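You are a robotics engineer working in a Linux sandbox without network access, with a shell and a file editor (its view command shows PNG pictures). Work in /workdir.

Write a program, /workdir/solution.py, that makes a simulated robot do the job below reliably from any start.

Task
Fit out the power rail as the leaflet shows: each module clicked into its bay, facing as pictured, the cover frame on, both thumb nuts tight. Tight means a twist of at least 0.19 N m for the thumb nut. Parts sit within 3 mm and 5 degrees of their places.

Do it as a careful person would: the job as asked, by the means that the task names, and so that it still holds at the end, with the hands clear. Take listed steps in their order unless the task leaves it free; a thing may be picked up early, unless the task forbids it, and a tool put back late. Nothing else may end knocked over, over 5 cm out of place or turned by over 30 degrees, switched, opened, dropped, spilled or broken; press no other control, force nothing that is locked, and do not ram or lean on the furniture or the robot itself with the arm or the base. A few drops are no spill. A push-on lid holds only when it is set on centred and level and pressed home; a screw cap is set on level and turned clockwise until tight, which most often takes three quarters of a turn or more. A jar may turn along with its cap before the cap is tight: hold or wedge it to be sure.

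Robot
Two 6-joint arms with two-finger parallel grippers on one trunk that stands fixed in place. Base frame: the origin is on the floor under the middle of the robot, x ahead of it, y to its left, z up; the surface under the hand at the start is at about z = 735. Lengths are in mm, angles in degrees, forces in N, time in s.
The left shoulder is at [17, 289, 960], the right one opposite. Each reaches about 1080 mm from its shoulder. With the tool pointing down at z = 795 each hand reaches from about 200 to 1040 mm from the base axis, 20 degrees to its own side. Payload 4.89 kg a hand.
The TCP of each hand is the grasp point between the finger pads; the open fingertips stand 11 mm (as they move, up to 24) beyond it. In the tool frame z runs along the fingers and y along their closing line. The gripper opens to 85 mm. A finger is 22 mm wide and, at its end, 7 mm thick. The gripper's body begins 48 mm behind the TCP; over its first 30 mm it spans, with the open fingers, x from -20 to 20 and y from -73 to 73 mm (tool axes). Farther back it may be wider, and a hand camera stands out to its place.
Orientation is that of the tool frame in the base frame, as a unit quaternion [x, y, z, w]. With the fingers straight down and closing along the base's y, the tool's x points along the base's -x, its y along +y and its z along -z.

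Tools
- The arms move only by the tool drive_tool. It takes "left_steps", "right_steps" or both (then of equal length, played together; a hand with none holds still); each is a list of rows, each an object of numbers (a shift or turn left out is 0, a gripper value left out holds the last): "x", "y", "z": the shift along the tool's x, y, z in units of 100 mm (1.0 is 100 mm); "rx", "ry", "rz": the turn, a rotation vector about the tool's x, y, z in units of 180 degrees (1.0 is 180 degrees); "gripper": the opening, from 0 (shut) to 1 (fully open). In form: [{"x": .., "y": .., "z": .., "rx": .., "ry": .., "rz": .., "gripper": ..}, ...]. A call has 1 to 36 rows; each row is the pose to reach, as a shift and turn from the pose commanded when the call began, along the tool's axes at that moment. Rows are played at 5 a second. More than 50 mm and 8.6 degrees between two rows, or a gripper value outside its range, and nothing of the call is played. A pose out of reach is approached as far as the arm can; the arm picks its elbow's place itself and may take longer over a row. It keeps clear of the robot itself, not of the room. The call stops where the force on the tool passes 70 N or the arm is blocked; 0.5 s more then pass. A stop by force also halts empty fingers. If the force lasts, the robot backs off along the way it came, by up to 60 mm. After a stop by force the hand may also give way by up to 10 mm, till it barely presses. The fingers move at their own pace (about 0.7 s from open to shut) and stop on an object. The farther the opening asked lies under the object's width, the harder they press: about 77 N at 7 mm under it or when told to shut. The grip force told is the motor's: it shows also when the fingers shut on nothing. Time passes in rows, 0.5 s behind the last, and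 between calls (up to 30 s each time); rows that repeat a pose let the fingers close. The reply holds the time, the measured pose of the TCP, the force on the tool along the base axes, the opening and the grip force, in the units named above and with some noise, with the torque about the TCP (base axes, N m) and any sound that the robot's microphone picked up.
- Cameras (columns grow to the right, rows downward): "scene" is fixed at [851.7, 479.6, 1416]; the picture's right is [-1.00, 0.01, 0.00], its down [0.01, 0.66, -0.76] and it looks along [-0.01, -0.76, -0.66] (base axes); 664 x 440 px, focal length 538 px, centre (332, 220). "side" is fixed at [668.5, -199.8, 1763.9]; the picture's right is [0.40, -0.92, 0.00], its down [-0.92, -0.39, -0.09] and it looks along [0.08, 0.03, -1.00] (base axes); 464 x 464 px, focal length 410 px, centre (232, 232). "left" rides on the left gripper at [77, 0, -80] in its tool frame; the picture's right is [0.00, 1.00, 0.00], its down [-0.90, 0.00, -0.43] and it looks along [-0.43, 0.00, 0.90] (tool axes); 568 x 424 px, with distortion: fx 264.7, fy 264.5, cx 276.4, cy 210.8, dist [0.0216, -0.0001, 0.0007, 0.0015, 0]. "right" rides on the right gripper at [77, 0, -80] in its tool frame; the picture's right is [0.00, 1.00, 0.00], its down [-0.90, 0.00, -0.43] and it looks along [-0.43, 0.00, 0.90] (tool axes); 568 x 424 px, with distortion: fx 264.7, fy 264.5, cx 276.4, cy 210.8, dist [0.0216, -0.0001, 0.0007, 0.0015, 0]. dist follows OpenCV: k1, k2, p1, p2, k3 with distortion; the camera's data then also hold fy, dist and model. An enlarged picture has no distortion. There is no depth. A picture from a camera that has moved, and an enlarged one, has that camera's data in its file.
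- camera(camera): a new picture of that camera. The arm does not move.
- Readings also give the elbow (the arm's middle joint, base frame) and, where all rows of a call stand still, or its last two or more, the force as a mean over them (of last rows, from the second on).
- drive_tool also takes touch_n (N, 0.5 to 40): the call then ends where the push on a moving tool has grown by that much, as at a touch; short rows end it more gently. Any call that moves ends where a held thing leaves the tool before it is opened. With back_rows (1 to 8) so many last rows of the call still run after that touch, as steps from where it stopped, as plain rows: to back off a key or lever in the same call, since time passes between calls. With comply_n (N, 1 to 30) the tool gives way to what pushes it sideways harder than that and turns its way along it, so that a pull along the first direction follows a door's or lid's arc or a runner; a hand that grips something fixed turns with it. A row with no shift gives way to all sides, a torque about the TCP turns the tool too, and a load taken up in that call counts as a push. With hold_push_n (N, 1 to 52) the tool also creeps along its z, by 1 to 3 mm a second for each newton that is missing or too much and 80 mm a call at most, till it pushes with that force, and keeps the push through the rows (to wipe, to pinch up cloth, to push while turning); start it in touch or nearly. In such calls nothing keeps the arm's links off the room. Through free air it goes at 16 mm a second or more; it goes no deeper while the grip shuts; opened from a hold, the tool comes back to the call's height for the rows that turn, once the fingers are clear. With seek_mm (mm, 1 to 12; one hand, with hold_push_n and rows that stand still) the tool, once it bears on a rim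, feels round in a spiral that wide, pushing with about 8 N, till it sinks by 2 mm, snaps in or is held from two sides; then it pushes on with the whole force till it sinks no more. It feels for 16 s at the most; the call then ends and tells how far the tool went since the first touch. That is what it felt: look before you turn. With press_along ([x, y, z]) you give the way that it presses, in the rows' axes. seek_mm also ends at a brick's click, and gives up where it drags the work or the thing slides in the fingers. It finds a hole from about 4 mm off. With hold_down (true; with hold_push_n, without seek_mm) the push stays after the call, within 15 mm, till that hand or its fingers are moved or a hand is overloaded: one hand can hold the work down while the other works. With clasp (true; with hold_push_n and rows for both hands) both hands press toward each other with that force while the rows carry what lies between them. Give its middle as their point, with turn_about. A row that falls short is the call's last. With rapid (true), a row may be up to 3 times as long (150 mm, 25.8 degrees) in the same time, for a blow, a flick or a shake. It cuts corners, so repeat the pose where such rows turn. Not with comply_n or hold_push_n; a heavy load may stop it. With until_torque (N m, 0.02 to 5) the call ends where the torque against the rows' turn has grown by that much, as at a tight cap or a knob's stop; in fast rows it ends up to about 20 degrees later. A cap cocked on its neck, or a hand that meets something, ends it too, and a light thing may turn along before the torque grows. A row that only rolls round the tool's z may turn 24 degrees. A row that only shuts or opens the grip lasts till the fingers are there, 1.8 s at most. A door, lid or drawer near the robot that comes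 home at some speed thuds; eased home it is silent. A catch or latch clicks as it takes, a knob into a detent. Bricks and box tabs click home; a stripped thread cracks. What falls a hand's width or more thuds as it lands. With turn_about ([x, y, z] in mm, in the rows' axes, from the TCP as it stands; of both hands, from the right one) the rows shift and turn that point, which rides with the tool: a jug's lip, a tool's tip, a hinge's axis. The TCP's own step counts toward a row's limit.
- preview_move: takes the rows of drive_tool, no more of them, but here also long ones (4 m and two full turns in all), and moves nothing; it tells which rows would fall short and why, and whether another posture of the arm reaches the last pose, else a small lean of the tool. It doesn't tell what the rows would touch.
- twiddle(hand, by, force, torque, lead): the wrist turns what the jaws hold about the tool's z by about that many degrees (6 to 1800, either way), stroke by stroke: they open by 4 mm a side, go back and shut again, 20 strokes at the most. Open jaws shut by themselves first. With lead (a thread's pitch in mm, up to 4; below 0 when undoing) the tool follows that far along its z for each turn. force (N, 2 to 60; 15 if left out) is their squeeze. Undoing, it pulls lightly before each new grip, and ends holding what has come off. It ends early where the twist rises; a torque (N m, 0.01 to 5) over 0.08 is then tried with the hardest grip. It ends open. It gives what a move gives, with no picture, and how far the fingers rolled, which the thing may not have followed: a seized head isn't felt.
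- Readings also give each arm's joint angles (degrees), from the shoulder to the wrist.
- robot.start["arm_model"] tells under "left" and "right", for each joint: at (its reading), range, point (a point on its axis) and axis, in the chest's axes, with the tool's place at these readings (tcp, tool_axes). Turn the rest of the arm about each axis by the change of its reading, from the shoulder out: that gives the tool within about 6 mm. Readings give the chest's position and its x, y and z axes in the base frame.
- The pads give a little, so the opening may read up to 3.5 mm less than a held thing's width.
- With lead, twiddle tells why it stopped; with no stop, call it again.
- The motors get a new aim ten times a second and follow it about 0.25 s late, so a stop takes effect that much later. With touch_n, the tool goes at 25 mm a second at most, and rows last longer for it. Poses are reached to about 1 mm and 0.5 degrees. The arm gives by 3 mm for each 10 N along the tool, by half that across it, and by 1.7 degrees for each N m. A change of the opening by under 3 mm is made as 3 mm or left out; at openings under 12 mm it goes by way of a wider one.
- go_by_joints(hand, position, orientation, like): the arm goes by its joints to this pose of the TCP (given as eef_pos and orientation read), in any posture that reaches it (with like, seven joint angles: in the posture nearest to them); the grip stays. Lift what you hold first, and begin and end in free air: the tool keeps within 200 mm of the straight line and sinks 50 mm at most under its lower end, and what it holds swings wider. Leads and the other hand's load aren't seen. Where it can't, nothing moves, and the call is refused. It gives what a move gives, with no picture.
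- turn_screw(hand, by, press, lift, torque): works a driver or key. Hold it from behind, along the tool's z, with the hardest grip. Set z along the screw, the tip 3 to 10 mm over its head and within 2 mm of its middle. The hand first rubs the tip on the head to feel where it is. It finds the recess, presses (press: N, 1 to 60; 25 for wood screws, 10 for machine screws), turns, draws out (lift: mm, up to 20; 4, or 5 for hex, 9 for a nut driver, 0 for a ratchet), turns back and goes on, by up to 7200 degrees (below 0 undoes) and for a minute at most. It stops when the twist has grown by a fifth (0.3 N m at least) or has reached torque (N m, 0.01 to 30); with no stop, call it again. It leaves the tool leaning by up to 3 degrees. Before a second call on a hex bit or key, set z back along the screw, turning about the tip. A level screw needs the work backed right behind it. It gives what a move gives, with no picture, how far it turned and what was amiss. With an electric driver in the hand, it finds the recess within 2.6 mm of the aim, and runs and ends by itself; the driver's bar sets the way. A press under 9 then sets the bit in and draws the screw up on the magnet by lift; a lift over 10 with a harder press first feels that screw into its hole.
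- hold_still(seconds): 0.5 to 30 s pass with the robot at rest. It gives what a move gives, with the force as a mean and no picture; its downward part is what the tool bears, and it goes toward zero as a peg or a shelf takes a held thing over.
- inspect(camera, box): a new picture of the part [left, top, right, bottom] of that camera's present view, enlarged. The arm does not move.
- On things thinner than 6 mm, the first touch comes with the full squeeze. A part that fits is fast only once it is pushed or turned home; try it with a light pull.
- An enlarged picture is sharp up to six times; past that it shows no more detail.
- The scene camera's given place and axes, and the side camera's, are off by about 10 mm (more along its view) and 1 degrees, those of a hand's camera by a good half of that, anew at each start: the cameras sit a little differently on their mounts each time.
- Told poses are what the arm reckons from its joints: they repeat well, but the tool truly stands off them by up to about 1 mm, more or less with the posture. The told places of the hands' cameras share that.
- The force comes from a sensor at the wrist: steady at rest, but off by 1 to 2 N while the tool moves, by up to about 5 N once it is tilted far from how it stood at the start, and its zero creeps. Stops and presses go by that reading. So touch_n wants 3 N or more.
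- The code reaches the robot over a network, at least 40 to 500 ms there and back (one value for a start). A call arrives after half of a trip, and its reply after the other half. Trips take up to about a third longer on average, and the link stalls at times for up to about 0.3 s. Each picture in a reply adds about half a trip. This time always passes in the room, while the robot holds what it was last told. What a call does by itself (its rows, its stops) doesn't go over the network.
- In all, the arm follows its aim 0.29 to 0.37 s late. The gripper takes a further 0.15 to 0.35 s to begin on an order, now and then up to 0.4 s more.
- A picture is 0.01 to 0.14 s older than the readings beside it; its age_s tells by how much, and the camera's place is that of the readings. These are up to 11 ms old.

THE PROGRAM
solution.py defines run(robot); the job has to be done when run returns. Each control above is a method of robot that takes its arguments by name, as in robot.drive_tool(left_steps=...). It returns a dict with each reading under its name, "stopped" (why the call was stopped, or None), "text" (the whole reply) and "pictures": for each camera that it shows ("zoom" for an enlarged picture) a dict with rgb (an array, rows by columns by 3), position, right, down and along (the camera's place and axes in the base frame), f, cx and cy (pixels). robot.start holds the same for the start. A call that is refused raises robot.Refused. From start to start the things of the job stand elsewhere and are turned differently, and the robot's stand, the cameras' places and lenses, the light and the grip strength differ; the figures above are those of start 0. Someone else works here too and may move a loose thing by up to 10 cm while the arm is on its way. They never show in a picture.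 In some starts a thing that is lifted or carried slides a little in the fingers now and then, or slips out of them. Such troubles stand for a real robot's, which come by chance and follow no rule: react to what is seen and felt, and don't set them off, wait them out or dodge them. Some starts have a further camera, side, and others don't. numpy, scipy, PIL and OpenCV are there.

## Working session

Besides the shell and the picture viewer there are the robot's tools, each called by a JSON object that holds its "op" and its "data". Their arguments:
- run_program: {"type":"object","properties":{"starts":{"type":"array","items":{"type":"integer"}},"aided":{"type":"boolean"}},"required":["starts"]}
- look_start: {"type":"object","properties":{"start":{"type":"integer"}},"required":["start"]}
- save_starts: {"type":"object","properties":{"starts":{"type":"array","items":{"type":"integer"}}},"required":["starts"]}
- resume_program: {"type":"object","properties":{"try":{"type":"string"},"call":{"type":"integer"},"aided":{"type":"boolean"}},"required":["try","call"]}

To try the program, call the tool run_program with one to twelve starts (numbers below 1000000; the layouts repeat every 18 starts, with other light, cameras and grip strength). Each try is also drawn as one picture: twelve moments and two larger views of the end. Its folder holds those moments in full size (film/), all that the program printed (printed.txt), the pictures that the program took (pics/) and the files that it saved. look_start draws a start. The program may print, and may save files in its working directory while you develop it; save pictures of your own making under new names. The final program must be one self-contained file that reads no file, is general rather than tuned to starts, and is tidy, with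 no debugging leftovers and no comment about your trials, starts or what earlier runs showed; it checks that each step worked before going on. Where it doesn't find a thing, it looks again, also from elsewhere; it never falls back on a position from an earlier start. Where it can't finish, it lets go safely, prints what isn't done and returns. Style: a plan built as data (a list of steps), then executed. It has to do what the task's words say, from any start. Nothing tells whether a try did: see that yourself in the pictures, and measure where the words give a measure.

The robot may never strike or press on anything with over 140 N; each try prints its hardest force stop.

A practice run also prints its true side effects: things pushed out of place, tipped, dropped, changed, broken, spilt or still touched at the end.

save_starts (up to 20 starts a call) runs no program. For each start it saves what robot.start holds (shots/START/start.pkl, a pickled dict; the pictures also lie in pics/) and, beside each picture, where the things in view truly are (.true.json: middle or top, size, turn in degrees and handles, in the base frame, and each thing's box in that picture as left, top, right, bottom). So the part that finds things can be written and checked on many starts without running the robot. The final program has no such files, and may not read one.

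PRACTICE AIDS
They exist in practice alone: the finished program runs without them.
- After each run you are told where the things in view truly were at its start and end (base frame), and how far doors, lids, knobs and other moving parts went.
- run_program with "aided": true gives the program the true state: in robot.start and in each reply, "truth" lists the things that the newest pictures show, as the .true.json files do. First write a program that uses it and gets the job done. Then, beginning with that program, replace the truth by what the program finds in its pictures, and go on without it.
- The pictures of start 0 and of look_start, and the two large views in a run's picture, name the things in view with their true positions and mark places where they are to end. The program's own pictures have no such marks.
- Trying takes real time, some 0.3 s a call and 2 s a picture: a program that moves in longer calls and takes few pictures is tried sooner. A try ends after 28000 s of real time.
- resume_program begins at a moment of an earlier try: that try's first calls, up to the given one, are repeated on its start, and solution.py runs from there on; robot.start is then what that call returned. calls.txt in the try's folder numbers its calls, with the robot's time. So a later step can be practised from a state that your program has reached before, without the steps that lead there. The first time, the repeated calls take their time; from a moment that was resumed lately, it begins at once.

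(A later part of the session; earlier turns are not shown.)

{"op": "run_program", "data": {"starts": [1000,1001,1002,1003,1004,1005,1006,1007,1008,1009,1010,1011]}}

```text
start 1000: the program ran to its end; ended at 1225 s after 589 calls; force stops 0; side effects: none; picture: runs/019_start1000/film.png
truly, at the start (base frame, mm): power rail middle [923.0, -215.0, 772.0], turned -90.0 degrees; cover frame middle [1016.0, -388.0, 750.0], turned 90.0 degrees; red switch module middle [849.0, -488.0, 760.0], turned 110.0 degrees; white outlet module middle [735.0, -101.0, 759.0], turned 95.0 degrees; white outlet module middle [686.0, -209.0, 754.0], turned -23.0 degrees; blue charger module middle [699.0, -326.0, 754.0], turned 28.0 degrees; yellow network module middle [721.0, 21.0, 758.0], turned 138.0 degrees; green video module middle [794.0, -6.0, 762.0], turned -76.0 degrees; thumb nut middle [984.0, 22.0, 751.0], turned 135.0 degrees; thumb nut middle [951.0, -502.0, 743.0], turned 117.0 degrees; red porch middle [788.0, 112.0, 761.0], turned -90.0 degrees; mast middle [783.0, 183.0, 768.0], turned 0.0 degrees; site sign middle [818.0, 245.0, 762.0], turned -90.0 degrees; green roof middle [866.0, 102.0, 748.0], turned -90.0 degrees
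truly, at the end (base frame, mm): power rail middle [923.0, -215.0, 772.0], turned -90.0 degrees; cover frame middle [923.0, -215.0, 782.0], turned 90.0 degrees; red switch module middle [923.0, -95.0, 774.0], turned -90.0 degrees; white outlet module middle [923.0, -143.0, 774.0], turned -90.0 degrees; white outlet module middle [923.0, -191.0, 774.0], turned -90.0 degrees; blue charger module middle [923.0, -239.0, 774.0], turned -90.0 degrees; yellow network module middle [923.0, -287.0, 774.0], turned -90.0 degrees; green video module middle [922.0, -335.0, 774.0], turned -90.0 degrees; thumb nut middle [924.0, -55.0, 797.0], turned 13.0 degrees; thumb nut middle [922.0, -375.0, 797.0], turned -112.0 degrees
click in the blue charger module: the fingers didn't close on the blue part
The power rail is fitted out.

start 1001: the program ran to its end; ended at 1454 s after 658 calls; force stops 0; side effects: none; picture: runs/019_start1001/film.png
truly, at the start (base frame, mm): power rail middle [920.0, -214.0, 772.0], turned -90.0 degrees; cover frame middle [1030.0, -214.0, 750.0], turned -90.0 degrees; red switch module middle [731.0, -165.0, 759.0], turned 69.0 degrees; white outlet module middle [781.0, 25.0, 762.0], turned -156.0 degrees; white outlet module middle [795.0, -426.0, 762.0], turned -164.0 degrees; blue charger module middle [871.0, -456.0, 762.0], turned 77.0 degrees; yellow network module middle [805.0, -95.0, 762.0], turned -90.0 degrees; green video module middle [808.0, -332.0, 762.0], turned -54.0 degrees; thumb nut middle [678.0, -79.0, 743.0], turned 102.0 degrees; thumb nut middle [966.0, -438.0, 751.0], turned -1.0 degrees; red porch middle [788.0, 112.0, 761.0], turned -90.0 degrees; mast middle [783.0, 183.0, 768.0], turned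 0.0 degrees; site sign middle [818.0, 245.0, 762.0], turned -90.0 degrees; green roof middle [866.0, 102.0, 748.0], turned -90.0 degrees
truly, at the end (base frame, mm): power rail middle [920.0, -214.0, 772.0], turned -90.0 degrees; cover frame middle [920.0, -214.0, 782.0], turned -90.0 degrees; red switch module middle [920.0, -94.0, 774.0], turned -90.0 degrees; white outlet module middle [920.0, -142.0, 774.0], turned -90.0 degrees; white outlet module middle [920.0, -190.0, 774.0], turned -90.0 degrees; blue charger module middle [919.0, -238.0, 774.0], turned -90.0 degrees; yellow network module middle [919.0, -286.0, 774.0], turned -90.0 degrees; green video module middle [919.0, -334.0, 774.0], turned -90.0 degrees; thumb nut middle [920.0, -54.0, 797.0], turned 93.0 degrees; thumb nut middle [919.0, -374.0, 797.0], turned -83.0 degrees
click in the second white outlet module: the white part has slipped in the fingers
click in the second white outlet module: the white part has slipped in the fingers
tighten the first thumb nut: the nut part has slipped in the fingers
The power rail is fitted out.

start 1002: the program ran to its end; ended at 1253 s after 569 calls; force stops 0; side effects: none; picture: runs/019_start1002/film.png
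truly, at the start (base frame, mm): power rail middle [923.0, -165.0, 772.0], turned -90.0 degrees; cover frame middle [1027.0, -212.0, 750.0], turned -92.0 degrees; red switch module middle [838.0, -444.0, 758.0], turned 90.0 degrees; white outlet module middle [653.0, -45.0, 754.0], turned -100.0 degrees; white outlet module middle [814.0, 61.0, 762.0], turned -4.0 degrees; blue charger module middle [758.0, -417.0, 762.0], turned -162.0 degrees; yellow network module middle [833.0, -287.0, 762.0], turned 97.0 degrees; green video module middle [682.0, -290.0, 754.0], turned 41.0 degrees; thumb nut middle [755.0, 91.0, 751.0], turned -16.0 degrees; thumb nut middle [961.0, -489.0, 743.0], turned -49.0 degrees; red porch middle [788.0, 162.0, 761.0], turned -90.0 degrees; mast middle [783.0, 233.0, 768.0], turned 0.0 degrees; site sign middle [818.0, 295.0, 762.0], turned -90.0 degrees; white roof middle [856.0, 233.0, 748.0], turned -90.0 degrees; model tree middle [818.0, 365.0, 769.0], turned -90.0 degrees; green roof middle [866.0, 152.0, 748.0], turned -90.0 degrees
truly, at the end (base frame, mm): power rail middle [923.0, -165.0, 772.0], turned -90.0 degrees; cover frame middle [923.0, -166.0, 782.0], turned -90.0 degrees; red switch module middle [923.0, -45.0, 774.0], turned -90.0 degrees; white outlet module middle [923.0, -141.0, 774.0], turned -90.0 degrees; white outlet module middle [923.0, -93.0, 774.0], turned -90.0 degrees; blue charger module middle [923.0, -189.0, 774.0], turned -90.0 degrees; yellow network module middle [923.0, -237.0, 774.0], turned -90.0 degrees; green video module middle [923.0, -285.0, 774.0], turned -90.0 degrees; thumb nut middle [923.0, -5.0, 797.0], turned 168.0 degrees; thumb nut middle [923.0, -325.0, 797.0], turned 64.0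 degrees
The power rail is fitted out.

start 1003: the program ran to its end; ended at 1227 s after 570 calls; force stops 0; side effects: none; picture: runs/019_start1003/film.png
truly, at the start (base frame, mm): power rail middle [896.0, -170.0, 772.0], turned -92.0 degrees; cover frame middle [1006.0, -174.0, 750.0], turned -92.0 degrees; red switch module middle [702.0, -191.0, 758.0], turned -4.0 degrees; white outlet module middle [706.0, 55.0, 758.0], turned 90.0 degrees; white outlet module middle [702.0, -394.0, 760.0], turned 54.0 degrees; blue charger module middle [785.0, -452.0, 758.0], turned 130.0 degrees; yellow network module middle [795.0, 24.0, 762.0], turned 174.0 degrees; green video module middle [688.0, -46.0, 754.0], turned -101.0 degrees; thumb nut middle [910.0, 57.0, 751.0], turned -2.0 degrees; thumb nut middle [863.0, -448.0, 743.0], turned -129.0 degrees; red porch middle [788.0, 162.0, 761.0], turned -90.0 degrees; mast middle [783.0, 233.0, 768.0], turned 0.0 degrees; site sign middle [818.0, 295.0, 762.0], turned -90.0 degrees
truly, at the end (base frame, mm): power rail middle [897.0, -170.0, 772.0], turned -92.0 degrees; cover frame middle [897.0, -170.0, 782.0], turned 88.0 degrees; red switch module middle [900.0, -50.0, 774.0], turned -92.0 degrees; white outlet module middle [899.0, -98.0, 774.0], turned -92.0 degrees; white outlet module middle [897.0, -146.0, 774.0], turned -92.0 degrees; blue charger module middle [896.0, -194.0, 774.0], turned -92.0 degrees; yellow network module middle [894.0, -242.0, 774.0], turned -92.0 degrees; green video module middle [893.0, -290.0, 774.0], turned -92.0 degrees; thumb nut middle [902.0, -10.0, 797.0], turned 107.0 degrees; thumb nut middle [891.0, -330.0, 797.0], turned -139.0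 degrees
click in the second white outlet module: the white part is no longer where it was
The power rail is fitted out.

start 1004: the program ran to its end; ended at 1244 s after 578 calls; force stops 0; side effects: none; picture: runs/019_start1004/film.png
truly, at the start (base frame, mm): power rail middle [923.0, -165.0, 772.0], turned -90.0 degrees; cover frame middle [1033.0, -165.0, 750.0], turned -90.0 degrees; red switch module middle [730.0, -418.0, 759.0], turned 49.0 degrees; white outlet module middle [1021.0, 62.0, 762.0], turned 70.0 degrees; white outlet module middle [874.0, -394.0, 762.0], turned -97.0 degrees; blue charger module middle [967.0, -503.0, 754.0], turned -6.0 degrees; yellow network module middle [735.0, -124.0, 759.0], turned 97.0 degrees; green video module middle [694.0, -203.0, 754.0], turned -33.0 degrees; thumb nut middle [898.0, 74.0, 751.0], turned -148.0 degrees; thumb nut middle [816.0, -371.0, 751.0], turned 47.0 degrees; red porch middle [788.0, 162.0, 761.0], turned -90.0 degrees; mast middle [783.0, 233.0, 768.0], turned 0.0 degrees; site sign middle [818.0, 295.0, 762.0], turned -90.0 degrees
truly, at the end (base frame, mm): power rail middle [923.0, -166.0, 772.0], turned -90.0 degrees; cover frame middle [923.0, -165.0, 782.0], turned -90.0 degrees; red switch module middle [923.0, -46.0, 774.0], turned -90.0 degrees; white outlet module middle [923.0, -94.0, 774.0], turned -90.0 degrees; white outlet module middle [923.0, -142.0, 774.0], turned -90.0 degrees; blue charger module middle [923.0, -190.0, 774.0], turned -90.0 degrees; yellow network module middle [923.0, -238.0, 774.0], turned -90.0 degrees; green video module middle [923.0, -286.0, 774.0], turned -90.0 degrees; thumb nut middle [923.0, -6.0, 797.0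], turned 158.0 degrees; thumb nut middle [923.0, -326.0, 797.0], turned 86.0 degrees
The power rail is fitted out.

start 1005: the program ran to its end; ended at 1294 s after 564 calls; force stops 0; side effects: none; picture: runs/019_start1005/film.png
truly, at the start (base frame, mm): power rail middle [840.0, 465.0, 772.0], turned -45.0 degrees; cover frame middle [918.0, 543.0, 750.0], turned -45.0 degrees; red switch module middle [869.0, 259.0, 762.0], turned -71.0 degrees; white outlet module middle [626.0, 593.0, 762.0], turned -136.0 degrees; white outlet module middle [1067.0, 233.0, 754.0], turned 152.0 degrees; blue charger module middle [825.0, 134.0, 754.0], turned 173.0 degrees; yellow network module middle [653.0, 370.0, 758.0], turned -122.0 degrees; green video module middle [784.0, 396.0, 762.0], turned -151.0 degrees; thumb nut middle [693.0, 303.0, 743.0], turned -28.0 degrees; thumb nut middle [763.0, 219.0, 743.0], turned 125.0 degrees; red porch middle [513.0, 601.0, 761.0], turned -45.0 degrees; mast middle [460.0, 648.0, 768.0], turned 45.0 degrees; green roof middle [576.0, 649.0, 748.0], turned -45.0 degrees; site sign middle [441.0, 716.0, 762.0], turned -45.0 degrees; white roof middle [511.0, 699.0, 748.0], turned -45.0 degrees; model tree middle [391.0, 766.0, 769.0], turned -45.0 degrees
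truly, at the end (base frame, mm): power rail middle [842.0, 465.0, 772.0], turned -51.0 degrees; cover frame middle [842.0, 465.0, 782.0], turned -51.0 degrees; red switch module middle [767.0, 558.0, 774.0], turned -51.0 degrees; white outlet module middle [797.0, 521.0, 774.0], turned -51.0 degrees; white outlet module middle [827.0, 484.0, 774.0], turned -51.0 degrees; blue charger module middle [858.0, 446.0, 774.0], turned -51.0 degrees; yellow network module middle [888.0, 409.0, 774.0], turned -51.0 degrees; green video module middle [918.0, 372.0, 774.0], turned -51.0 degrees; thumb nut middle [741.0, 589.0, 797.0], turned 135.0 degrees; thumb nut middle [943.0, 341.0, 797.0], turned -74.0 degrees; red porch middle [513.0, 601.0, 761.0], turned -45.0 degrees; mast middle [460.0, 648.0, 768.0], turned 45.0 degrees
click in the blue charger module: the blue part has slipped in the fingers
The power rail is fitted out.

start 1006: the program ran to its end; ended at 1661 s after 790 calls; force stops 1, the hardest at 70 N; side effects: none; picture: runs/019_start1006/film.png
truly, at the start (base frame, mm): power rail middle [923.0, -165.0, 772.0], turned -90.0 degrees; cover frame middle [1033.0, -165.0, 750.0], turned -90.0 degrees; red switch module middle [801.0, -104.0, 762.0], turned 69.0 degrees; white outlet module middle [850.0, 59.0, 762.0], turned 179.0 degrees; white outlet module middle [657.0, -199.0, 754.0], turned -169.0 degrees; blue charger module middle [999.0, -488.0, 754.0], turned 178.0 degrees; yellow network module middle [684.0, -46.0, 754.0], turned -98.0 degrees; green video module middle [996.0, 57.0, 762.0], turned -150.0 degrees; thumb nut middle [786.0, 46.0, 751.0], turned -22.0 degrees; thumb nut middle [734.0, -309.0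, 747.0], turned 87.0 degrees; red porch middle [788.0, 162.0, 761.0], turned -90.0 degrees; mast middle [783.0, 233.0, 768.0], turned 0.0 degrees; site sign middle [818.0, 295.0, 762.0], turned -90.0 degrees; model tree middle [818.0, 365.0, 769.0], turned -90.0 degrees; white roof middle [856.0, 233.0, 748.0], turned -90.0 degrees; green roof middle [866.0, 152.0, 748.0], turned -90.0 degrees
truly, at the end (base frame, mm): power rail middle [923.0, -165.0, 772.0], turned -90.0 degrees; cover frame middle [924.0, -165.0, 782.0], turned -90.0 degrees; red switch module middle [923.0, -45.0, 774.0], turned -90.0 degrees; white outlet module middle [923.0, -93.0, 774.0], turned -90.0 degrees; white outlet module middle [923.0, -141.0, 774.0], turned -90.0 degrees; blue charger module middle [923.0, -189.0, 774.0], turned -90.0 degrees; yellow network module middle [923.0, -237.0, 774.0], turned -90.0 degrees; green video module middle [923.0, -285.0, 774.0], turned -89.0 degrees; thumb nut middle [923.0, -5.0, 797.0], turned -33.0 degrees; thumb nut middle [923.0, -325.0, 797.0], turned -142.0 degrees
click in the first white outlet module: the fingers didn't close on the white part
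click in the blue charger module: something is under the blue part
put on the cover frame: the frame part has slipped in the fingers
put on the cover frame: the rail part is no longer where it was
put on the cover frame: drive_tool was refused: row 1 steps farther than a row can; nothing moved
tighten the first thumb nut: the right hand was stopped on its way: stopped in row 9 (right hand): the force on the tool passed its limit at 70 N (the readings are from after the stop); the commanded pose is now the measured one
The power rail is fitted out.

start 1007: the program ran to its end; ended at 1273 s after 586 calls; force stops 0; side effects: none; picture: runs/019_start1007/film.png
truly, at the start (base frame, mm): power rail middle [923.0, -165.0, 772.0], turned -90.0 degrees; cover frame middle [1042.0, -268.0, 750.0], turned 89.0 degrees; red switch module middle [758.0, -291.0, 762.0], turned 47.0 degrees; white outlet module middle [939.0, 62.0, 762.0], turned -37.0 degrees; white outlet module middle [780.0, -463.0, 754.0], turned 29.0 degrees; blue charger module middle [931.0, -500.0, 754.0], turned -17.0 degrees; yellow network module middle [792.0, 55.0, 762.0], turned 11.0 degrees; green video module middle [760.0, -110.0, 762.0], turned 125.0 degrees; thumb nut middle [881.0, 43.0, 751.0], turned -80.0 degrees; thumb nut middle [751.0, -401.0, 751.0], turned -174.0 degrees; red porch middle [788.0, 162.0, 761.0], turned -90.0 degrees; mast middle [783.0, 233.0, 768.0], turned 0.0 degrees; site sign middle [818.0, 295.0, 762.0], turned -90.0 degrees; white roof middle [856.0, 233.0, 748.0], turned -90.0 degrees; green roof middle [866.0, 152.0, 748.0], turned -90.0 degrees; model tree middle [818.0, 365.0, 769.0], turned -90.0 degrees
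truly, at the end (base frame, mm): power rail middle [923.0, -165.0, 772.0], turned -90.0 degrees; cover frame middle [923.0, -164.0, 782.0], turned 90.0 degrees; red switch module middle [923.0, -45.0, 774.0], turned -90.0 degrees; white outlet module middle [923.0, -93.0, 774.0], turned -90.0 degrees; white outlet module middle [923.0, -141.0, 774.0], turned -90.0 degrees; blue charger module middle [923.0, -189.0, 774.0], turned -90.0 degrees; yellow network module middle [923.0, -237.0, 774.0], turned -90.0 degrees; green video module middle [923.0, -285.0, 774.0], turned -90.0 degrees; thumb nut middle [923.0, -5.0, 797.0], turned -42.0 degrees; thumb nut middle [923.0, -325.0, 797.0], turned -168.0 degrees
The power rail is fitted out.

start 1008: the program ran to its end; ended at 1497 s after 605 calls; force stops 0; side effects: none; picture: runs/019_start1008/film.png
truly, at the start (base frame, mm): power rail middle [923.0, -165.0, 772.0], turned -90.0 degrees; cover frame middle [1033.0, -165.0, 750.0], turned -90.0 degrees; red switch module middle [667.0, -238.0, 754.0], turned -70.0 degrees; white outlet module middle [811.0, -27.0, 762.0], turned -96.0 degrees; white outlet module middle [975.0, -420.0, 762.0], turned -81.0 degrees; blue charger module middle [734.0, -380.0, 759.0], turned -125.0 degrees; yellow network module middle [865.0, 81.0, 762.0], turned -1.0 degrees; green video module middle [750.0, 61.0, 762.0], turned 108.0 degrees; thumb nut middle [757.0, -159.0, 751.0], turned 2.0 degrees; thumb nut middle [814.0, -486.0, 743.0], turned -24.0 degrees; red porch middle [788.0, 162.0, 761.0], turned -90.0 degrees; mast middle [783.0, 233.0, 768.0], turned 0.0 degrees; green roof middle [866.0, 152.0, 748.0], turned -90.0 degrees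; site sign middle [818.0, 295.0, 762.0], turned -90.0 degrees; white roof middle [856.0, 233.0, 748.0], turned -90.0 degrees; model tree middle [818.0, 365.0, 769.0], turned -90.0 degrees
truly, at the end (base frame, mm): power rail middle [922.0, -164.0, 772.0], turned -90.0 degrees; cover frame middle [923.0, -164.0, 782.0], turned -90.0 degrees; red switch module middle [923.0, -44.0, 774.0], turned -90.0 degrees; white outlet module middle [923.0, -92.0, 774.0], turned -90.0 degrees; white outlet module middle [922.0, -140.0, 774.0], turned -91.0 degrees; blue charger module middle [922.0, -188.0, 774.0], turned -91.0 degrees; yellow network module middle [922.0, -236.0, 774.0], turned -90.0 degrees; green video module middle [922.0, -284.0, 774.0], turned -90.0 degrees; thumb nut middle [923.0, -4.0, 797.0], turned 179.0 degrees; thumb nut middle [921.0, -324.0, 797.0], turned 15.0 degrees
The power rail is fitted out.

start 1009: the program ran to its end; ended at 1377 s after 549 calls; force stops 0; side effects: none; picture: runs/019_start1009/film.png
truly, at the start (base frame, mm): power rail middle [923.0, -215.0, 772.0], turned -90.0 degrees; cover frame middle [1033.0, -215.0, 750.0], turned -90.0 degrees; red switch module middle [816.0, -72.0, 762.0], turned -90.0 degrees; white outlet module middle [847.0, 18.0, 762.0], turned -107.0 degrees; white outlet module middle [769.0, -492.0, 759.0], turned -164.0 degrees; blue charger module middle [930.0, -545.0, 754.0], turned -160.0 degrees; yellow network module middle [817.0, -199.0, 762.0], turned -25.0 degrees; green video module middle [736.0, -319.0, 760.0], turned 144.0 degrees; thumb nut middle [791.0, 1.0, 751.0], turned 87.0 degrees; thumb nut middle [1014.0, -471.0, 751.0], turned 131.0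 degrees; red porch middle [788.0, 112.0, 761.0], turned -90.0 degrees; mast middle [783.0, 183.0, 768.0], turned 0.0 degrees
truly, at the end (base frame, mm): power rail middle [923.0, -215.0, 772.0], turned -90.0 degrees; cover frame middle [922.0, -216.0, 782.0], turned 90.0 degrees; red switch module middle [923.0, -95.0, 774.0], turned -90.0 degrees; white outlet module middle [923.0, -143.0, 774.0], turned -90.0 degrees; white outlet module middle [923.0, -191.0, 774.0], turned -90.0 degrees; blue charger module middle [923.0, -239.0, 774.0], turned -90.0 degrees; yellow network module middle [923.0, -287.0, 774.0], turned -90.0 degrees; green video module middle [923.0, -335.0, 774.0], turned -90.0 degrees; thumb nut middle [923.0, -55.0, 797.0], turned -46.0 degrees; thumb nut middle [923.0, -375.0, 797.0], turned 47.0 degrees
The power rail is fitted out.

start 1010: the program ran to its end; ended at 1454 s after 658 calls; force stops 0; side effects: none; picture: runs/019_start1010/film.png
truly, at the start (base frame, mm): power rail middle [923.0, -165.0, 772.0], turned -90.0 degrees; cover frame middle [1033.0, -165.0, 750.0], turned -90.0 degrees; red switch module middle [770.0, -162.0, 762.0], turned 82.0 degrees; white outlet module middle [843.0, 68.0, 762.0], turned 138.0 degrees; white outlet module middle [922.0, -403.0, 762.0], turned 99.0 degrees; blue charger module middle [883.0, -517.0, 754.0], turned 171.0 degrees; yellow network module middle [728.0, -78.0, 758.0], turned -169.0 degrees; green video module middle [817.0, -375.0, 762.0], turned 33.0 degrees; thumb nut middle [664.0, -53.0, 743.0], turned -34.0 degrees; thumb nut middle [977.0, -496.0, 743.0], turned -159.0 degrees; red porch middle [788.0, 162.0, 761.0], turned -90.0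 degrees; mast middle [783.0, 233.0, 768.0], turned 0.0 degrees; site sign middle [818.0, 295.0, 762.0], turned -90.0 degrees
truly, at the end (base frame, mm): power rail middle [917.0, -168.0, 772.0], turned -88.0 degrees; cover frame middle [917.0, -167.0, 782.0], turned -88.0 degrees; red switch module middle [914.0, -48.0, 774.0], turned -88.0 degrees; white outlet module middle [915.0, -96.0, 774.0], turned -88.0 degrees; white outlet module middle [917.0, -144.0, 774.0], turned -88.0 degrees; blue charger module middle [918.0, -192.0, 774.0], turned -88.0 degrees; yellow network module middle [920.0, -240.0, 774.0], turned -89.0 degrees; green video module middle [921.0, -288.0, 774.0], turned -89.0 degrees; thumb nut middle [912.0, -8.0, 797.0], turned -19.0 degrees; thumb nut middle [923.0, -328.0, 797.0], turned -87.0 degrees
put on the cover frame: the frame part has slipped in the fingers
put the rail back: the rail met something on its way
The power rail is fitted out.

start 1011: the program ran to its end; ended at 1378 s after 652 calls; force stops 0; side effects: none; picture: runs/019_start1011/film.png
truly, at the start (base frame, mm): power rail middle [923.0, -215.0, 772.0], turned -90.0 degrees; cover frame middle [1007.0, -156.0, 750.0], turned 90.0 degrees; red switch module middle [826.0, -166.0, 762.0], turned -17.0 degrees; white outlet module middle [739.0, -124.0, 760.0], turned -53.0 degrees; white outlet module middle [682.0, -308.0, 754.0], turned -39.0 degrees; blue charger module middle [736.0, -426.0, 760.0], turned 166.0 degrees; yellow network module middle [829.0, -33.0, 762.0], turned 83.0 degrees; green video module middle [703.0, -230.0, 754.0], turned -70.0 degrees; thumb nut middle [771.0, -16.0, 751.0], turned -160.0 degrees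; thumb nut middle [936.0, -552.0, 743.0], turned 168.0 degrees; red porch middle [788.0, 112.0, 761.0], turned -90.0 degrees; mast middle [783.0, 183.0, 768.0], turned 0.0 degrees; site sign middle [818.0, 245.0, 762.0], turned -90.0 degrees
truly, at the end (base frame, mm): power rail middle [924.0, -216.0, 772.0], turned -90.0 degrees; cover frame middle [924.0, -215.0, 782.0], turned -90.0 degrees; red switch module middle [924.0, -96.0, 774.0], turned -90.0 degrees; white outlet module middle [924.0, -144.0, 774.0], turned -90.0 degrees; white outlet module middle [924.0, -192.0, 774.0], turned -90.0 degrees; blue charger module middle [924.0, -240.0, 774.0], turned -90.0 degrees; yellow network module middle [924.0, -288.0, 774.0], turned -90.0 degrees; green video module middle [923.0, -336.0, 774.0], turned -90.0 degrees; thumb nut middle [924.0, -56.0, 797.0], turned 139.0 degrees; thumb nut middle [923.0, -376.0, 797.0], turned 44.0 degrees
click in the second white outlet module: the white part has slipped in the fingers
click in the blue charger module: the blue part has slipped in the fingers
tighten the second thumb nut: the nut part has slipped in the fingers
The power rail is fitted out.
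```

```bash
cd /workdir && cat show.sh && for s in $(seq 1000 1011); do echo "== $s"; grep -n "tighten \(True\|False\)\|skim\|cpu" runs/019_start$s/dev.txt | cut -c1-110; done
```

```text
#!/bin/bash
# show.sh run from to
sed -E "s/(right|left) joints allow[^|]*//; s/stopped in row ([0-9]+) \((right|left) hand\)/STOP\1/; s/the force on the tool changed by as much as was asked/touch/; s/; the commanded pose (is now the measured one|now lies on the row.s line, as far along as the tool got)//g; s/\| STOP.*//; s/'press_along': \[[^]]*\],? ?//; s/\.0,/,/g; s/  +/ /g" runs/$1/dev.txt | awk -v a=$2 -v b=$3 '{if(match($0,/^\[[0-9]+ /)){n=substr($0,2,RLENGTH-2)+0} if(n>=a&&n<=b)print}' | cut -c1-${4:-260}
== 1000
173:[362 734s] skim True [822.  -9. 781.]
181:[380 772s] skim True [874. -71. 841.]
202:[470 970s] tighten True M [0.08 0.   0.37]
210:[489 1009s] skim True [ 925. -392.  841.]
230:[571 1189s] tighten True M [0.17 0.22 0.34]
242:[589 1225s] cpu 63.997154046
== 1001
212:[455 975s] skim True [889. -70. 842.]
232:[536 1167s] tighten True M [-0.03  0.07  0.39]
240:[554 1207s] skim True [ 907. -387.  841.]
260:[637 1406s] tighten True M [0.   0.27 0.4 ]
272:[658 1454s] cpu 102.802263283
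== 1002
170:[350 764s] skim True [862.  -8. 841.]
191:[439 959s] tighten True M [-0.05 -0.07  0.36]
199:[457 1004s] skim True [ 833. -342.  782.]
207:[473 1037s] skim True [ 928. -320.  840.]
227:[551 1215s] tighten True M [-0.04 -0.31  0.36]
239:[569 1253s] cpu 55.201964003
== 1003
173:[353 740s] skim True [806.  36. 781.]
181:[373 790s] skim True [860. -39. 842.]
201:[453 974s] tighten True M [ 0.18 -0.17  0.33]
209:[471 1009s] skim True [ 868. -355.  840.]
229:[549 1182s] tighten True M [-0.01  0.34  0.39]
241:[570 1227s] cpu 65.791354529
== 1004
178:[374 794s] skim True [844.  -6. 841.]
198:[457 986s] tighten True M [-0.09 -0.23  0.33]
206:[473 1016s] skim False [ 816. -370.  771.]
227:[557 1198s] tighten True M [-0.11 -0.5   0.38]
239:[578 1244s] cpu 49.816527506
== 1005
179:[378 843s] skim True [743. 590. 840.]
199:[455 1034s] tighten True M [-0.06  0.29  0.38]
207:[474 1081s] skim True [944. 342. 842.]
228:[560 1285s] tighten True M [0.12 0.09 0.35]
233:[564 1294s] cpu 81.629862405
== 1006
253:[559 1161s] skim True [869. -67. 841.]
274:[648 1354s] tighten True M [-0.1   0.01  0.36]
282:[665 1392s] skim True [ 713. -330.  772.]
290:[683 1430s] skim True [ 851. -384.  841.]
311:[765 1610s] tighten True M [ 0.05 -0.13  0.35]
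323:[788 1660s] cpu 124.153193875
== 1007
178:[379 806s] skim True [853. -26. 841.]
199:[466 1005s] tighten True M [0.02 0.14 0.35]
207:[485 1046s] skim True [ 917. -330.  844.]
227:[564 1226s] tighten True M [ 0.05 -0.02  0.35]
239:[586 1272s] cpu 51.008825545
== 1008
184:[393 955s] skim True [854. -24. 842.]
204:[472 1152s] tighten True M [ 0.17 -0.04  0.37]
212:[488 1194s] skim True [ 813. -335.  782.]
220:[506 1238s] skim True [ 918. -338.  841.]
240:[583 1443s] tighten True M [0.01 0.11 0.35]
252:[605 1496s] cpu 58.580058269
== 1009
170:[343 844s] skim True [ 903. -100.  841.]
191:[431 1070s] tighten True M [ 0.16 -0.21  0.35]
199:[449 1115s] skim True [ 916. -415.  844.]
219:[528 1324s] tighten True M [0.17 0.17 0.31]
231:[549 1377s] cpu 48.097861453
== 1010
196:[418 904s] skim True [854. -22. 841.]
216:[503 1105s] tighten True M [-0.02 -0.01  0.38]
224:[521 1146s] skim True [ 824. -340.  782.]
232:[541 1191s] skim True [ 916. -335.  841.]
252:[621 1381s] tighten True M [0.15 0.11 0.43]
265:[658 1454s] cpu 74.736472046
== 1011
200:[416 863s] skim True [884. -99. 840.]
220:[496 1048s] tighten True M [ 0.27 -0.24  0.37]
238:[546 1142s] skim False [ 916. -514.  766.]
259:[629 1328s] tighten True M [ 0.16 -0.5   0.36]
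271:[652 1378s] cpu 79.789025875
```

```bash
cd /workdir && awk '/===== put on the cover frame/{f=1} f' runs/019_start1006/dev.txt | grep -v "'until_torque'" | cut -c1-230 | head -130
```

```text
[343 692s] ===== put on the cover frame
[349 708s] examine frame at [1034.1 -164.5  750. ] yaw 90.0 tilt 0.0
[351 713s] track frame at [1034.7 -164.6  750. ] yaw 89.9 tilt 0.1 sh 0.99
[353 719s]     r {'touch_n': 10} -> [1024.0, -324.4, 772.4] F [0.1, -0.9, 0.1] M [0.13, 0.03, 0.06] w 45.1   right joints allow a turn about the tool's z of: [170.0, -170.0]
[357 725s] take frame right lean 15 cost 1.2 w 32.9/32.5 j [ -2.  77.  23. 116.  90.  -2.]
[358 726s]     r {} -> [1023.2, -323.9, 845.1] F [0.5, -0.7, 0.2] M [0.1, 0.1, 0.04] w 0.0 stopped in row 6 (right hand): the held thing left the tool; the commanded pose is now the measured one  right joints allow a turn about th
[359 728s]     r {'seconds': 1} -> [1023.0, -323.9, 845.1] F [0.6, -0.8, -0.1] M [0.12, 0.1, 0.04] w 0.0   
[376 752s] sighting None sh 0.52 frame at [ 890.8 -223.4  782. ] yaw -89.9 tilt 0.0
[376 752s] survey 
      rail at [ 890.8 -223.4  772. ] yaw -89.9 tilt 0.0
      frame at [1037.9 -169.2  750.1] yaw 89.2 tilt 0.0
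      nut at [ 728.9 -309.4  747.5] yaw -179.4 tilt 90.0
      nut at [787.5  45.6 751. ] yaw 131.8 tilt 0.0
[382 778s] examine frame at [1037.8 -168.9  750. ] yaw 89.1 tilt 0.0
[384 783s] track frame at [1038.2 -169.   750. ] yaw 89.1 tilt 0.1 sh 0.99
[386 789s]     r {'touch_n': 10} -> [1025.2, -328.5, 771.9] F [0.0, -0.1, 0.4] M [0.02, 0.04, 0.03] w 44.9   right joints allow a turn about the tool's z of: [170.0, -170.0]
[390 795s] take frame right lean 15 cost 1.2 w 32.9/32.5 j [ -3.  78.  22. 115.  90.  -2.]
[392 797s] check_hold frame at [1037.9 -169.9  821.7] yaw 89.1 tilt 0.5 sh 0.94 w 32.9
[394 800s] check_hold frame at [ 797.2 -183.2  821.7] yaw 89.8 tilt 0.2 sh 0.95 w 32.9
[395 805s]     r {'touch_n': 4} -> [786.1, -343.8, 771.8] F [-0.1, -0.1, 0.6] M [-0.16, 0.02, 0.04] w 32.9 stopped in row 21 (right hand): the force on the tool changed by as much as was asked; the commanded pose now lies on the r
[397 809s] release ok
[401 816s] examine frame at [ 796.1 -183.8  750. ] yaw 90.2 tilt 0.0
[403 823s] track frame at [ 796.  -183.7  749.9] yaw 90.3 tilt 0.1 sh 0.86
[405 829s]     r {'touch_n': 10} -> [796.2, -109.3, 765.3] F [-0.2, 0.1, 0.2] M [-0.03, -0.04, 0.02] w 70.3   right joints allow a turn about the tool's z of: [70.0, -270.0]
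[409 835s] take frame right lean 0 cost 0 w 58.1/58 j [ 13.  55.  65. 120.  90. 103.]
[411 837s] check_hold frame at [ 796.1 -183.7  822.7] yaw 90.3 tilt 0.6 sh 0.91 w 58.1
[414 844s] check_hold frame at [ 895.2 -223.6  823.3] yaw -91.5 tilt 0.5 sh 0.46 w 58.1
[414 844s] track RETRY the rail part is no longer where it was
[416 852s]     r {'touch_n': 5} -> [801.1, -121.9, 822.8] F [0.9, -0.1, 1.9] M [0.03, -0.09, 0.34] w 61.7 stopped in row 7 (right hand): the force on the tool changed by as much as was asked; the commanded pose now lies on the row
[418 856s] release ok
[434 876s] sighting None sh 0.60 frame at [ 859.3 -226.6  782. ] yaw -93.1 tilt 0.0
[434 876s] survey 
      rail at [ 859.3 -226.6  772. ] yaw -93.1 tilt 0.0
      frame at [ 760.5 -201.9  750.2] yaw 96.2 tilt 0.0
      nut at [ 711.6 -339.7  747.6] yaw 8.5 tilt 90.0
      nut at [786.4  46.5 751. ] yaw -83.5 tilt 0.0
[438 894s] examine frame at [ 760.6 -202.2  749.9] yaw 96.1 tilt 0.0
[440 901s] track frame at [ 760.5 -202.1  749.9] yaw 96.2 tilt 0.0 sh 0.86
[442 906s]     r {'touch_n': 10} -> [751.9, -127.9, 764.9] F [-0.6, -0.2, 0.3] M [0.04, -0.08, 0.02] w 70.3   right joints allow a turn about the tool's z of: [70.0, -270.0]
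[446 913s] take frame right lean 0 cost 0 w 58.1/58 j [ 13.  49.  76. 126.  90.  97.]
[448 914s] check_hold frame at [ 760.2 -202.5  821.7] yaw 96.0 tilt 0.3 sh 0.97 w 58.1
[451 931s]     r {'touch_n': 5} -> [692.9, -52.7, 760.2] F [-1.4, -0.5, 3.1] M [-0.16, -0.25, 0.03] w 58.1 stopped in row 23 (right hand): the force on the tool changed by as much as was asked; the commanded pose now lies on the r
[453 935s] release ok
[469 961s] sighting None sh 0.60 frame at [ 859.1 -226.6  782. ] yaw -93.1 tilt 0.0
[469 961s] survey 
      rail at [ 859.1 -226.6  772. ] yaw -93.1 tilt 0.0
      frame at [ 694.2 -128.3  742. ] yaw 91.1 tilt 0.0
      nut at [ 711.8 -339.5  747.5] yaw -0.2 tilt 90.0
      nut at [786.7  46.7 751. ] yaw 14.9 tilt 0.0
[473 978s] examine frame at [ 694.5 -128.3  741.9] yaw 91.2 tilt 0.0
[475 981s] track frame at [ 694.4 -128.2  741.8] yaw 91.1 tilt 0.1 sh 0.93
[477 987s]     r {'touch_n': 10} -> [696.1, -203.0, 757.3] F [-0.6, -0.3, 1.6] M [0.04, -0.08, 0.02] w 70.1   right joints allow a turn about the tool's z of: [260.0, -90.0]
[481 993s] take frame right lean 0 cost 0 w 58.1/58 j [  7.  42.  94. 135.  90. -84.]
[483 995s] check_hold frame at [ 694.8 -128.6  822.2] yaw 91.0 tilt 0.3 sh 0.87 w 58.1
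[485 997s] check_hold frame at [ 859.1 -227.   822.2] yaw 86.7 tilt 0.2 sh 0.67 w 58.1
[485 997s] track rail at [ 859.4 -225.8  772. ] yaw -93.2 tilt 0.0 sh 0.98
[487 1000s]     r {'touch_n': 6} -> [855.2, -300.7, 827.2] F [-0.5, 0.6, -0.5] M [-0.16, -0.06, 0.0] w 58.1   right joints allow a turn about the tool's z of: [260.0, -80.0]
[491 1006s]     r {'touch_n': 4} -> [855.1, -301.2, 822.2] F [-0.7, -0.3, -0.5] M [-0.08, -0.07, -0.02] w 58.1 stopped in row 5 (right hand): the force on the tool changed by as much as was asked; the commanded pose now lies on th
[492 1009s]     r {'hold_push_n': 12, 'press_along': [0.0, -0.0, 1.0]} -> [855.1, -301.0, 811.3] F [-2.8, -3.0, 11.6] M [-0.15, 0.0, 0.01] w 58.1   right joints allow a turn about the tool's z of: [260.0, -80.0]
[493 1011s]     r {'hold_push_n': 4, 'press_along': [0.0, -0.0, 1.0]} -> [855.1, -300.9, 811.3] F [0.0, -2.5, 2.2] M [-0.21, -0.02, 0.02] w 58.1   right joints allow a turn about the tool's z of: [260.0, -80.0]
[494 1017s]     r {'hold_push_n': 12, 'press_along': [-0.0, 0.0, 1.0], 'seek_mm': 2.5} -> [856.0, -301.8, 797.1] F [-0.2, -0.1, 1.5] M [0.09, 0.08, 0.01] w 58.1 stopped in row 12 (right hand): it sank and bears again, or is held f
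[495 1019s]     r {'hold_push_n': 4, 'press_along': [-0.0, 0.0, 1.0]} -> [856.1, -301.8, 797.1] F [0.1, 0.1, 3.4] M [-0.01, 0.18, 0.04] w 58.1   right joints allow a turn about the tool's z of: [260.0, -80.0]
[497 1023s] release ok
[499 1026s] track rail at [ 860.1 -226.3  772. ] yaw -93.1 tilt 0.0 sh 0.80
[499 1026s] sighting [-0.2  0.2 -0.1] sh 0.66 frame at [ 860.3 -226.1  781.9] yaw -93.1 tilt 0.1
[501 1033s]     r {'touch_n': 4} -> [869.1, -66.5, 812.5] F [-1.2, 0.3, 1.5] M [-0.07, -0.14, 0.01] w 31.9 stopped in row 12 (right hand): the force on the tool changed by as much as was asked; the commanded pose now lies on the r
[502 1036s]     r {'hold_push_n': 12, 'press_along': [0.0, -0.0, 1.0]} -> [869.3, -66.5, 812.3] F [-3.0, -0.3, 11.3] M [-0.15, -0.01, 0.02] w 32.4   right joints allow a turn about the tool's z of: [240.0, -100.0]
[503 1039s]     r {'hold_push_n': 4, 'press_along': [0.0, -0.0, 1.0]} -> [869.2, -66.5, 812.4] F [-1.7, 0.0, 4.2] M [-0.09, -0.12, 0.0] w 31.9   right joints allow a turn about the tool's z of: [240.0, -100.0]
[507 1050s]     r {'touch_n': 4} -> [851.9, -386.4, 812.5] F [0.1, 0.2, 2.0] M [-0.01, 0.01, 0.01] w 31.9 stopped in row 11 (right hand): the force on the tool changed by as much as was asked; the commanded pose now lies on the ro
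[508 1053s]     r {'hold_push_n': 12, 'press_along': [0.0, -0.0, 1.0]} -> [852.2, -386.4, 812.3] F [-3.0, 0.2, 12.5] M [0.03, 0.21, 0.02] w 32.4   right joints allow a turn about the tool's z of: [90.0, -260.0]
[509 1055s]     r {'hold_push_n': 4, 'press_along': [0.0, -0.0, 1.0]} -> [852.0, -386.4, 812.5] F [-0.2, 0.3, 4.0] M [-0.03, 0.05, 0.03] w 31.9   right joints allow a turn about the tool's z of: [90.0, -260.0]
[510 1057s] ===== tighten the first thumb nut
[514 1065s] examine nut at [787.  46. 751.] yaw 37.5 tilt 0.0
[516 1072s] track nut at [787.   46.3 751. ] yaw 37.4 tilt 0.0 sh 0.90
[518 1078s]     r {'touch_n': 10} -> [787.2, 46.6, 770.1] F [-0.3, -0.1, 0.9] M [0.01, -0.02, 0.01] w 37.2   right joints allow a turn about the tool's z of: [150.0, -190.0]
[522 1084s] take nut right lean 0 cost 0 w 25.7/25 j [ 24.  64.  45. 109.  90.  16.]
[524 1088s]     r {} -> [822.4, 4.0, 782.8] F [-0.4, 1.3, 1.6] M [-0.16, -0.03, -0.01] w 26.4 stopped in row 9 (right hand): the force on the tool passed its limit at 70 N (the readings are from after the stop); the commanded pose
[527 1099s]     r {'touch_n': 5} -> [783.5, 36.3, 767.2] F [-1.0, 0.4, 2.1] M [-0.06, -0.12, 0.0] w 24.5 stopped in row 22 (right hand): the force on the tool changed by as much as was asked; the commanded pose now lies on the row
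[529 1103s] release ok
[545 1128s] sighting None sh 0.16 nut at [868.6 -66.5 797. ] yaw -93.1 tilt 0.0
[545 1128s] survey 
      rail at [ 860.  -226.3  772. ] yaw -93.1 tilt 0.0
      nut at [ 711.6 -338.9  747.5] yaw 2.2 tilt 90.0
      nut at [823.5   3.5 751. ] yaw -60.1 tilt 0.0
[549 1141s] examine nut at [822.9   3.2 751. ] yaw -28.3 tilt 0.0
[551 1146s] track nut at [822.7   3.7 751. ] yaw -28.4 tilt 0.0 sh 0.90
[553 1151s]     r {'touch_n': 10} -> [823.2, 4.1, 770.6] F [-0.4, 0.0, 1.5] M [-0.01, -0.05, 0.0] w 36.7   right joints allow a turn about the tool's z of: [210.0, -130.0]
[557 1157s] take nut right lean 0 cost 0 w 25.2/25 j [ 20.  66.  42. 108.  90. -41.]
[559 1161s] skim True [869. -67. 841.]
[560 1161s] check_hold nut at [869.2 -66.6 820.6] yaw -2.9 tilt 0.3 sh 0.92 w 25.2
[560 1161s] track rail at [ 859.3 -226.2  772. ] yaw -93.3 tilt 0.0 sh 0.80
[562 1164s]     r {'touch_n': 6} -> [869.0, -66.3, 833.9] F [-0.5, 0.0, 0.2] M [0.02, -0.05, 0.01] w 25.2   right joints allow a turn about the tool's z of: [240.0, -100.0]
[566 1170s]     r {'touch_n': 4} -> [868.6, -66.3, 822.5] F [-1.2, -0.5, 1.2] M [0.05, -0.12, 0.01] w 25.2 stopped in row 7 (right hand): the force on the tool changed by as much as was asked; the commanded pose now lies on the ro
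[567 1174s]     r {'hold_push_n': 9, 'press_along': [-0.0, -0.01, 1.0]} -> [868.6, -66.2, 822.5] F [-3.0, -1.3, 9.5] M [0.04, -0.06, 0.0] w 25.2   right joints allow a turn about the tool's z of: [240.0, -100.0]
[568 1176s]     r {'hold_push_n': 4, 'press_along': [-0.0, -0.01, 1.0]} -> [868.6, -66.2, 822.5] F [-1.3, -0.5, 3.6] M [0.05, -0.16, 0.0] w 25.2   right joints allow a turn about the tool's z of: [240.0, -100.0]
[570 1179s] release ok
[571 1179s] sighting [-0.3 -0.   5.3] sh 0.91 nut at [868.6 -66.2 802.3] yaw -93.3 tilt 0.0
[573 1182s] track rail at [ 858.9 -226.2  772. ] yaw -93.3 tilt 0.0 sh 0.65
[573 1182s] sighting [-0.3 -0.2  4.9] sh 0.90 nut at [867.9 -66.2 801.9] yaw -93.3 tilt 0.0
[575 1186s]     r {'touch_n': 8} -> [868.1, -66.3, 820.1] F [-0.5, 0.6, 0.8] M [-0.08, -0.06, 0.01] w 37.2   right joints allow a turn about the tool's z of: [310.0, -40.0]
[648 1354s] tighten True M [-0.1   0.01  0.36]
[651 1357s] track rail at [ 859.5 -225.8  772. ] yaw -93.3 tilt 0.0 sh 0.72
[651 1357s] sighting [-0.2  0.1 -0.4] sh 0.94 nut at [868.7 -65.9 796.6] yaw -93.3 tilt 0.0
[651 1357s] ===== tighten the second thumb nut
[655 1367s] examine nut at [ 711.8 -339.6  747.7] yaw 4.7 tilt 90.0
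[657 1373s] track nut at [ 712.3 -339.7  747.7] yaw 1.6 tilt 90.0 sh 0.96
[659 1379s]     r {'touch_n': 10} -> [694.5, -338.5, 763.9] F [-1.0, -0.6, 1.2] M [0.08, 0.03, 0.08] w 36.7   right joints allow a turn about the tool's z of: [170.0, -170.0]
[663 1385s] take nut right lean 30 cost 1 w 24.7/25 j [ -5.  40. 118. 188.  89.  -2.]
[665 1392s] skim True [ 713. -330.  772.]
[666 1392s] check_hold nut at [ 712.9 -345.8  754.1] yaw -90.6 tilt 0.2 sh 0.95 w 24.7
[667 1394s]     r {'touch_n': 4} -> [712.6, -329.5, 759.8] F [2.0, -0.9, 2.0] M [0.22, 0.11, -0.16] w 24.7 stopped in row 6 (right hand): the force on the tool changed by as much as was asked; the commanded pose now lies on the ro
[669 1398s] release ok
[673 1407s] examine nut at [ 712.  -345.4  743. ] yaw -36.9 tilt 0.0
[675 1413s] track nut at [ 712.3 -345.4  743. ] yaw -36.8 tilt 0.0 sh 0.88
[677 1418s]     r {'touch_n': 10} -> [714.0, -345.5, 762.8] F [-0.8, 0.2, 1.1] M [-0.05, -0.14, -0.01] w 36.7   right joints allow a turn about the tool's z of: [170.0, -170.0]
[681 1424s] take nut right lean 7 cost 0 w 25.2/25 j [ -5.  42.  90. 125.  90.   1.]
[683 1430s] skim True [ 851. -384.  841.]
[684 1430s] check_hold nut at [ 850.5 -386.3  821. ] yaw 56.5 tilt 0.2 sh 0.82 w 25.2
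[684 1430s] track rail at [ 860.4 -225.   772. ] yaw -93.1 tilt 0.0 sh 0.80
[686 1433s]     r {'touch_n': 6} -> [851.0, -382.3, 834.3] F [-0.3, 0.1, 1.2] M [0.01, -0.05, 0.03] w 25.2   right joints allow a turn about the tool's z of: [260.0, -80.0]
[690 1439s]     r {'touch_n': 4} -> [850.9, -382.8, 822.9] F [-0.2, -0.5, 1.8] M [0.04, 0.02, 0.02] w 25.2 stopped in row 7 (right hand): the force on the tool changed by as much as was asked; the commanded pose now lies on the ro
[691 1442s]     r {'hold_push_n': 9, 'press_along': [-0.14, 0.0, 0.99]} -> [851.1, -382.8, 822.9] F [-5.0, -1.3, 9.0] M [0.07, 0.16, 0.03] w 25.2   right joints allow a turn about the tool's z of: [260.0, -80.0]
[692 1445s]     r {'hold_push_n': 4, 'press_along': [-0.14, 0.0, 0.99]} -> [851.1, -382.9, 822.9] F [0.0, -0.9, 3.9] M [0.13, 0.1, 0.04] w 24.7   right joints allow a turn about the tool's z of: [260.0, -80.0]
[694 1448s] release ok
[695 1448s] sighting [ 0.2 -0.2  4.1] sh 0.96 nut at [ 851.5 -385.   801.1] yaw -93.1 tilt 0.0
[697 1451s] track rail at [ 859.7 -225.   772. ] yaw -92.9 tilt 0.0 sh 0.76
[697 1451s] sighting [ 0.2 -0.7  4.9] sh 0.92 nut at [ 850.9 -385.   801.9] yaw -92.9 tilt 0.0
[699 1454s]     r {'touch_n': 8} -> [850.4, -384.4, 820.4] F [-1.3, 0.8, 1.3] M [-0.12, -0.18, 0.01] w 36.7   right joints allow a turn about the tool's z of: [310.0, -40.0]
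[765 1610s] tighten True M [ 0.05 -0.13  0.35]
[768 1613s] track rail at [ 859.9 -224.6  772. ] yaw -93.1 tilt 0.0 sh 0.84
```

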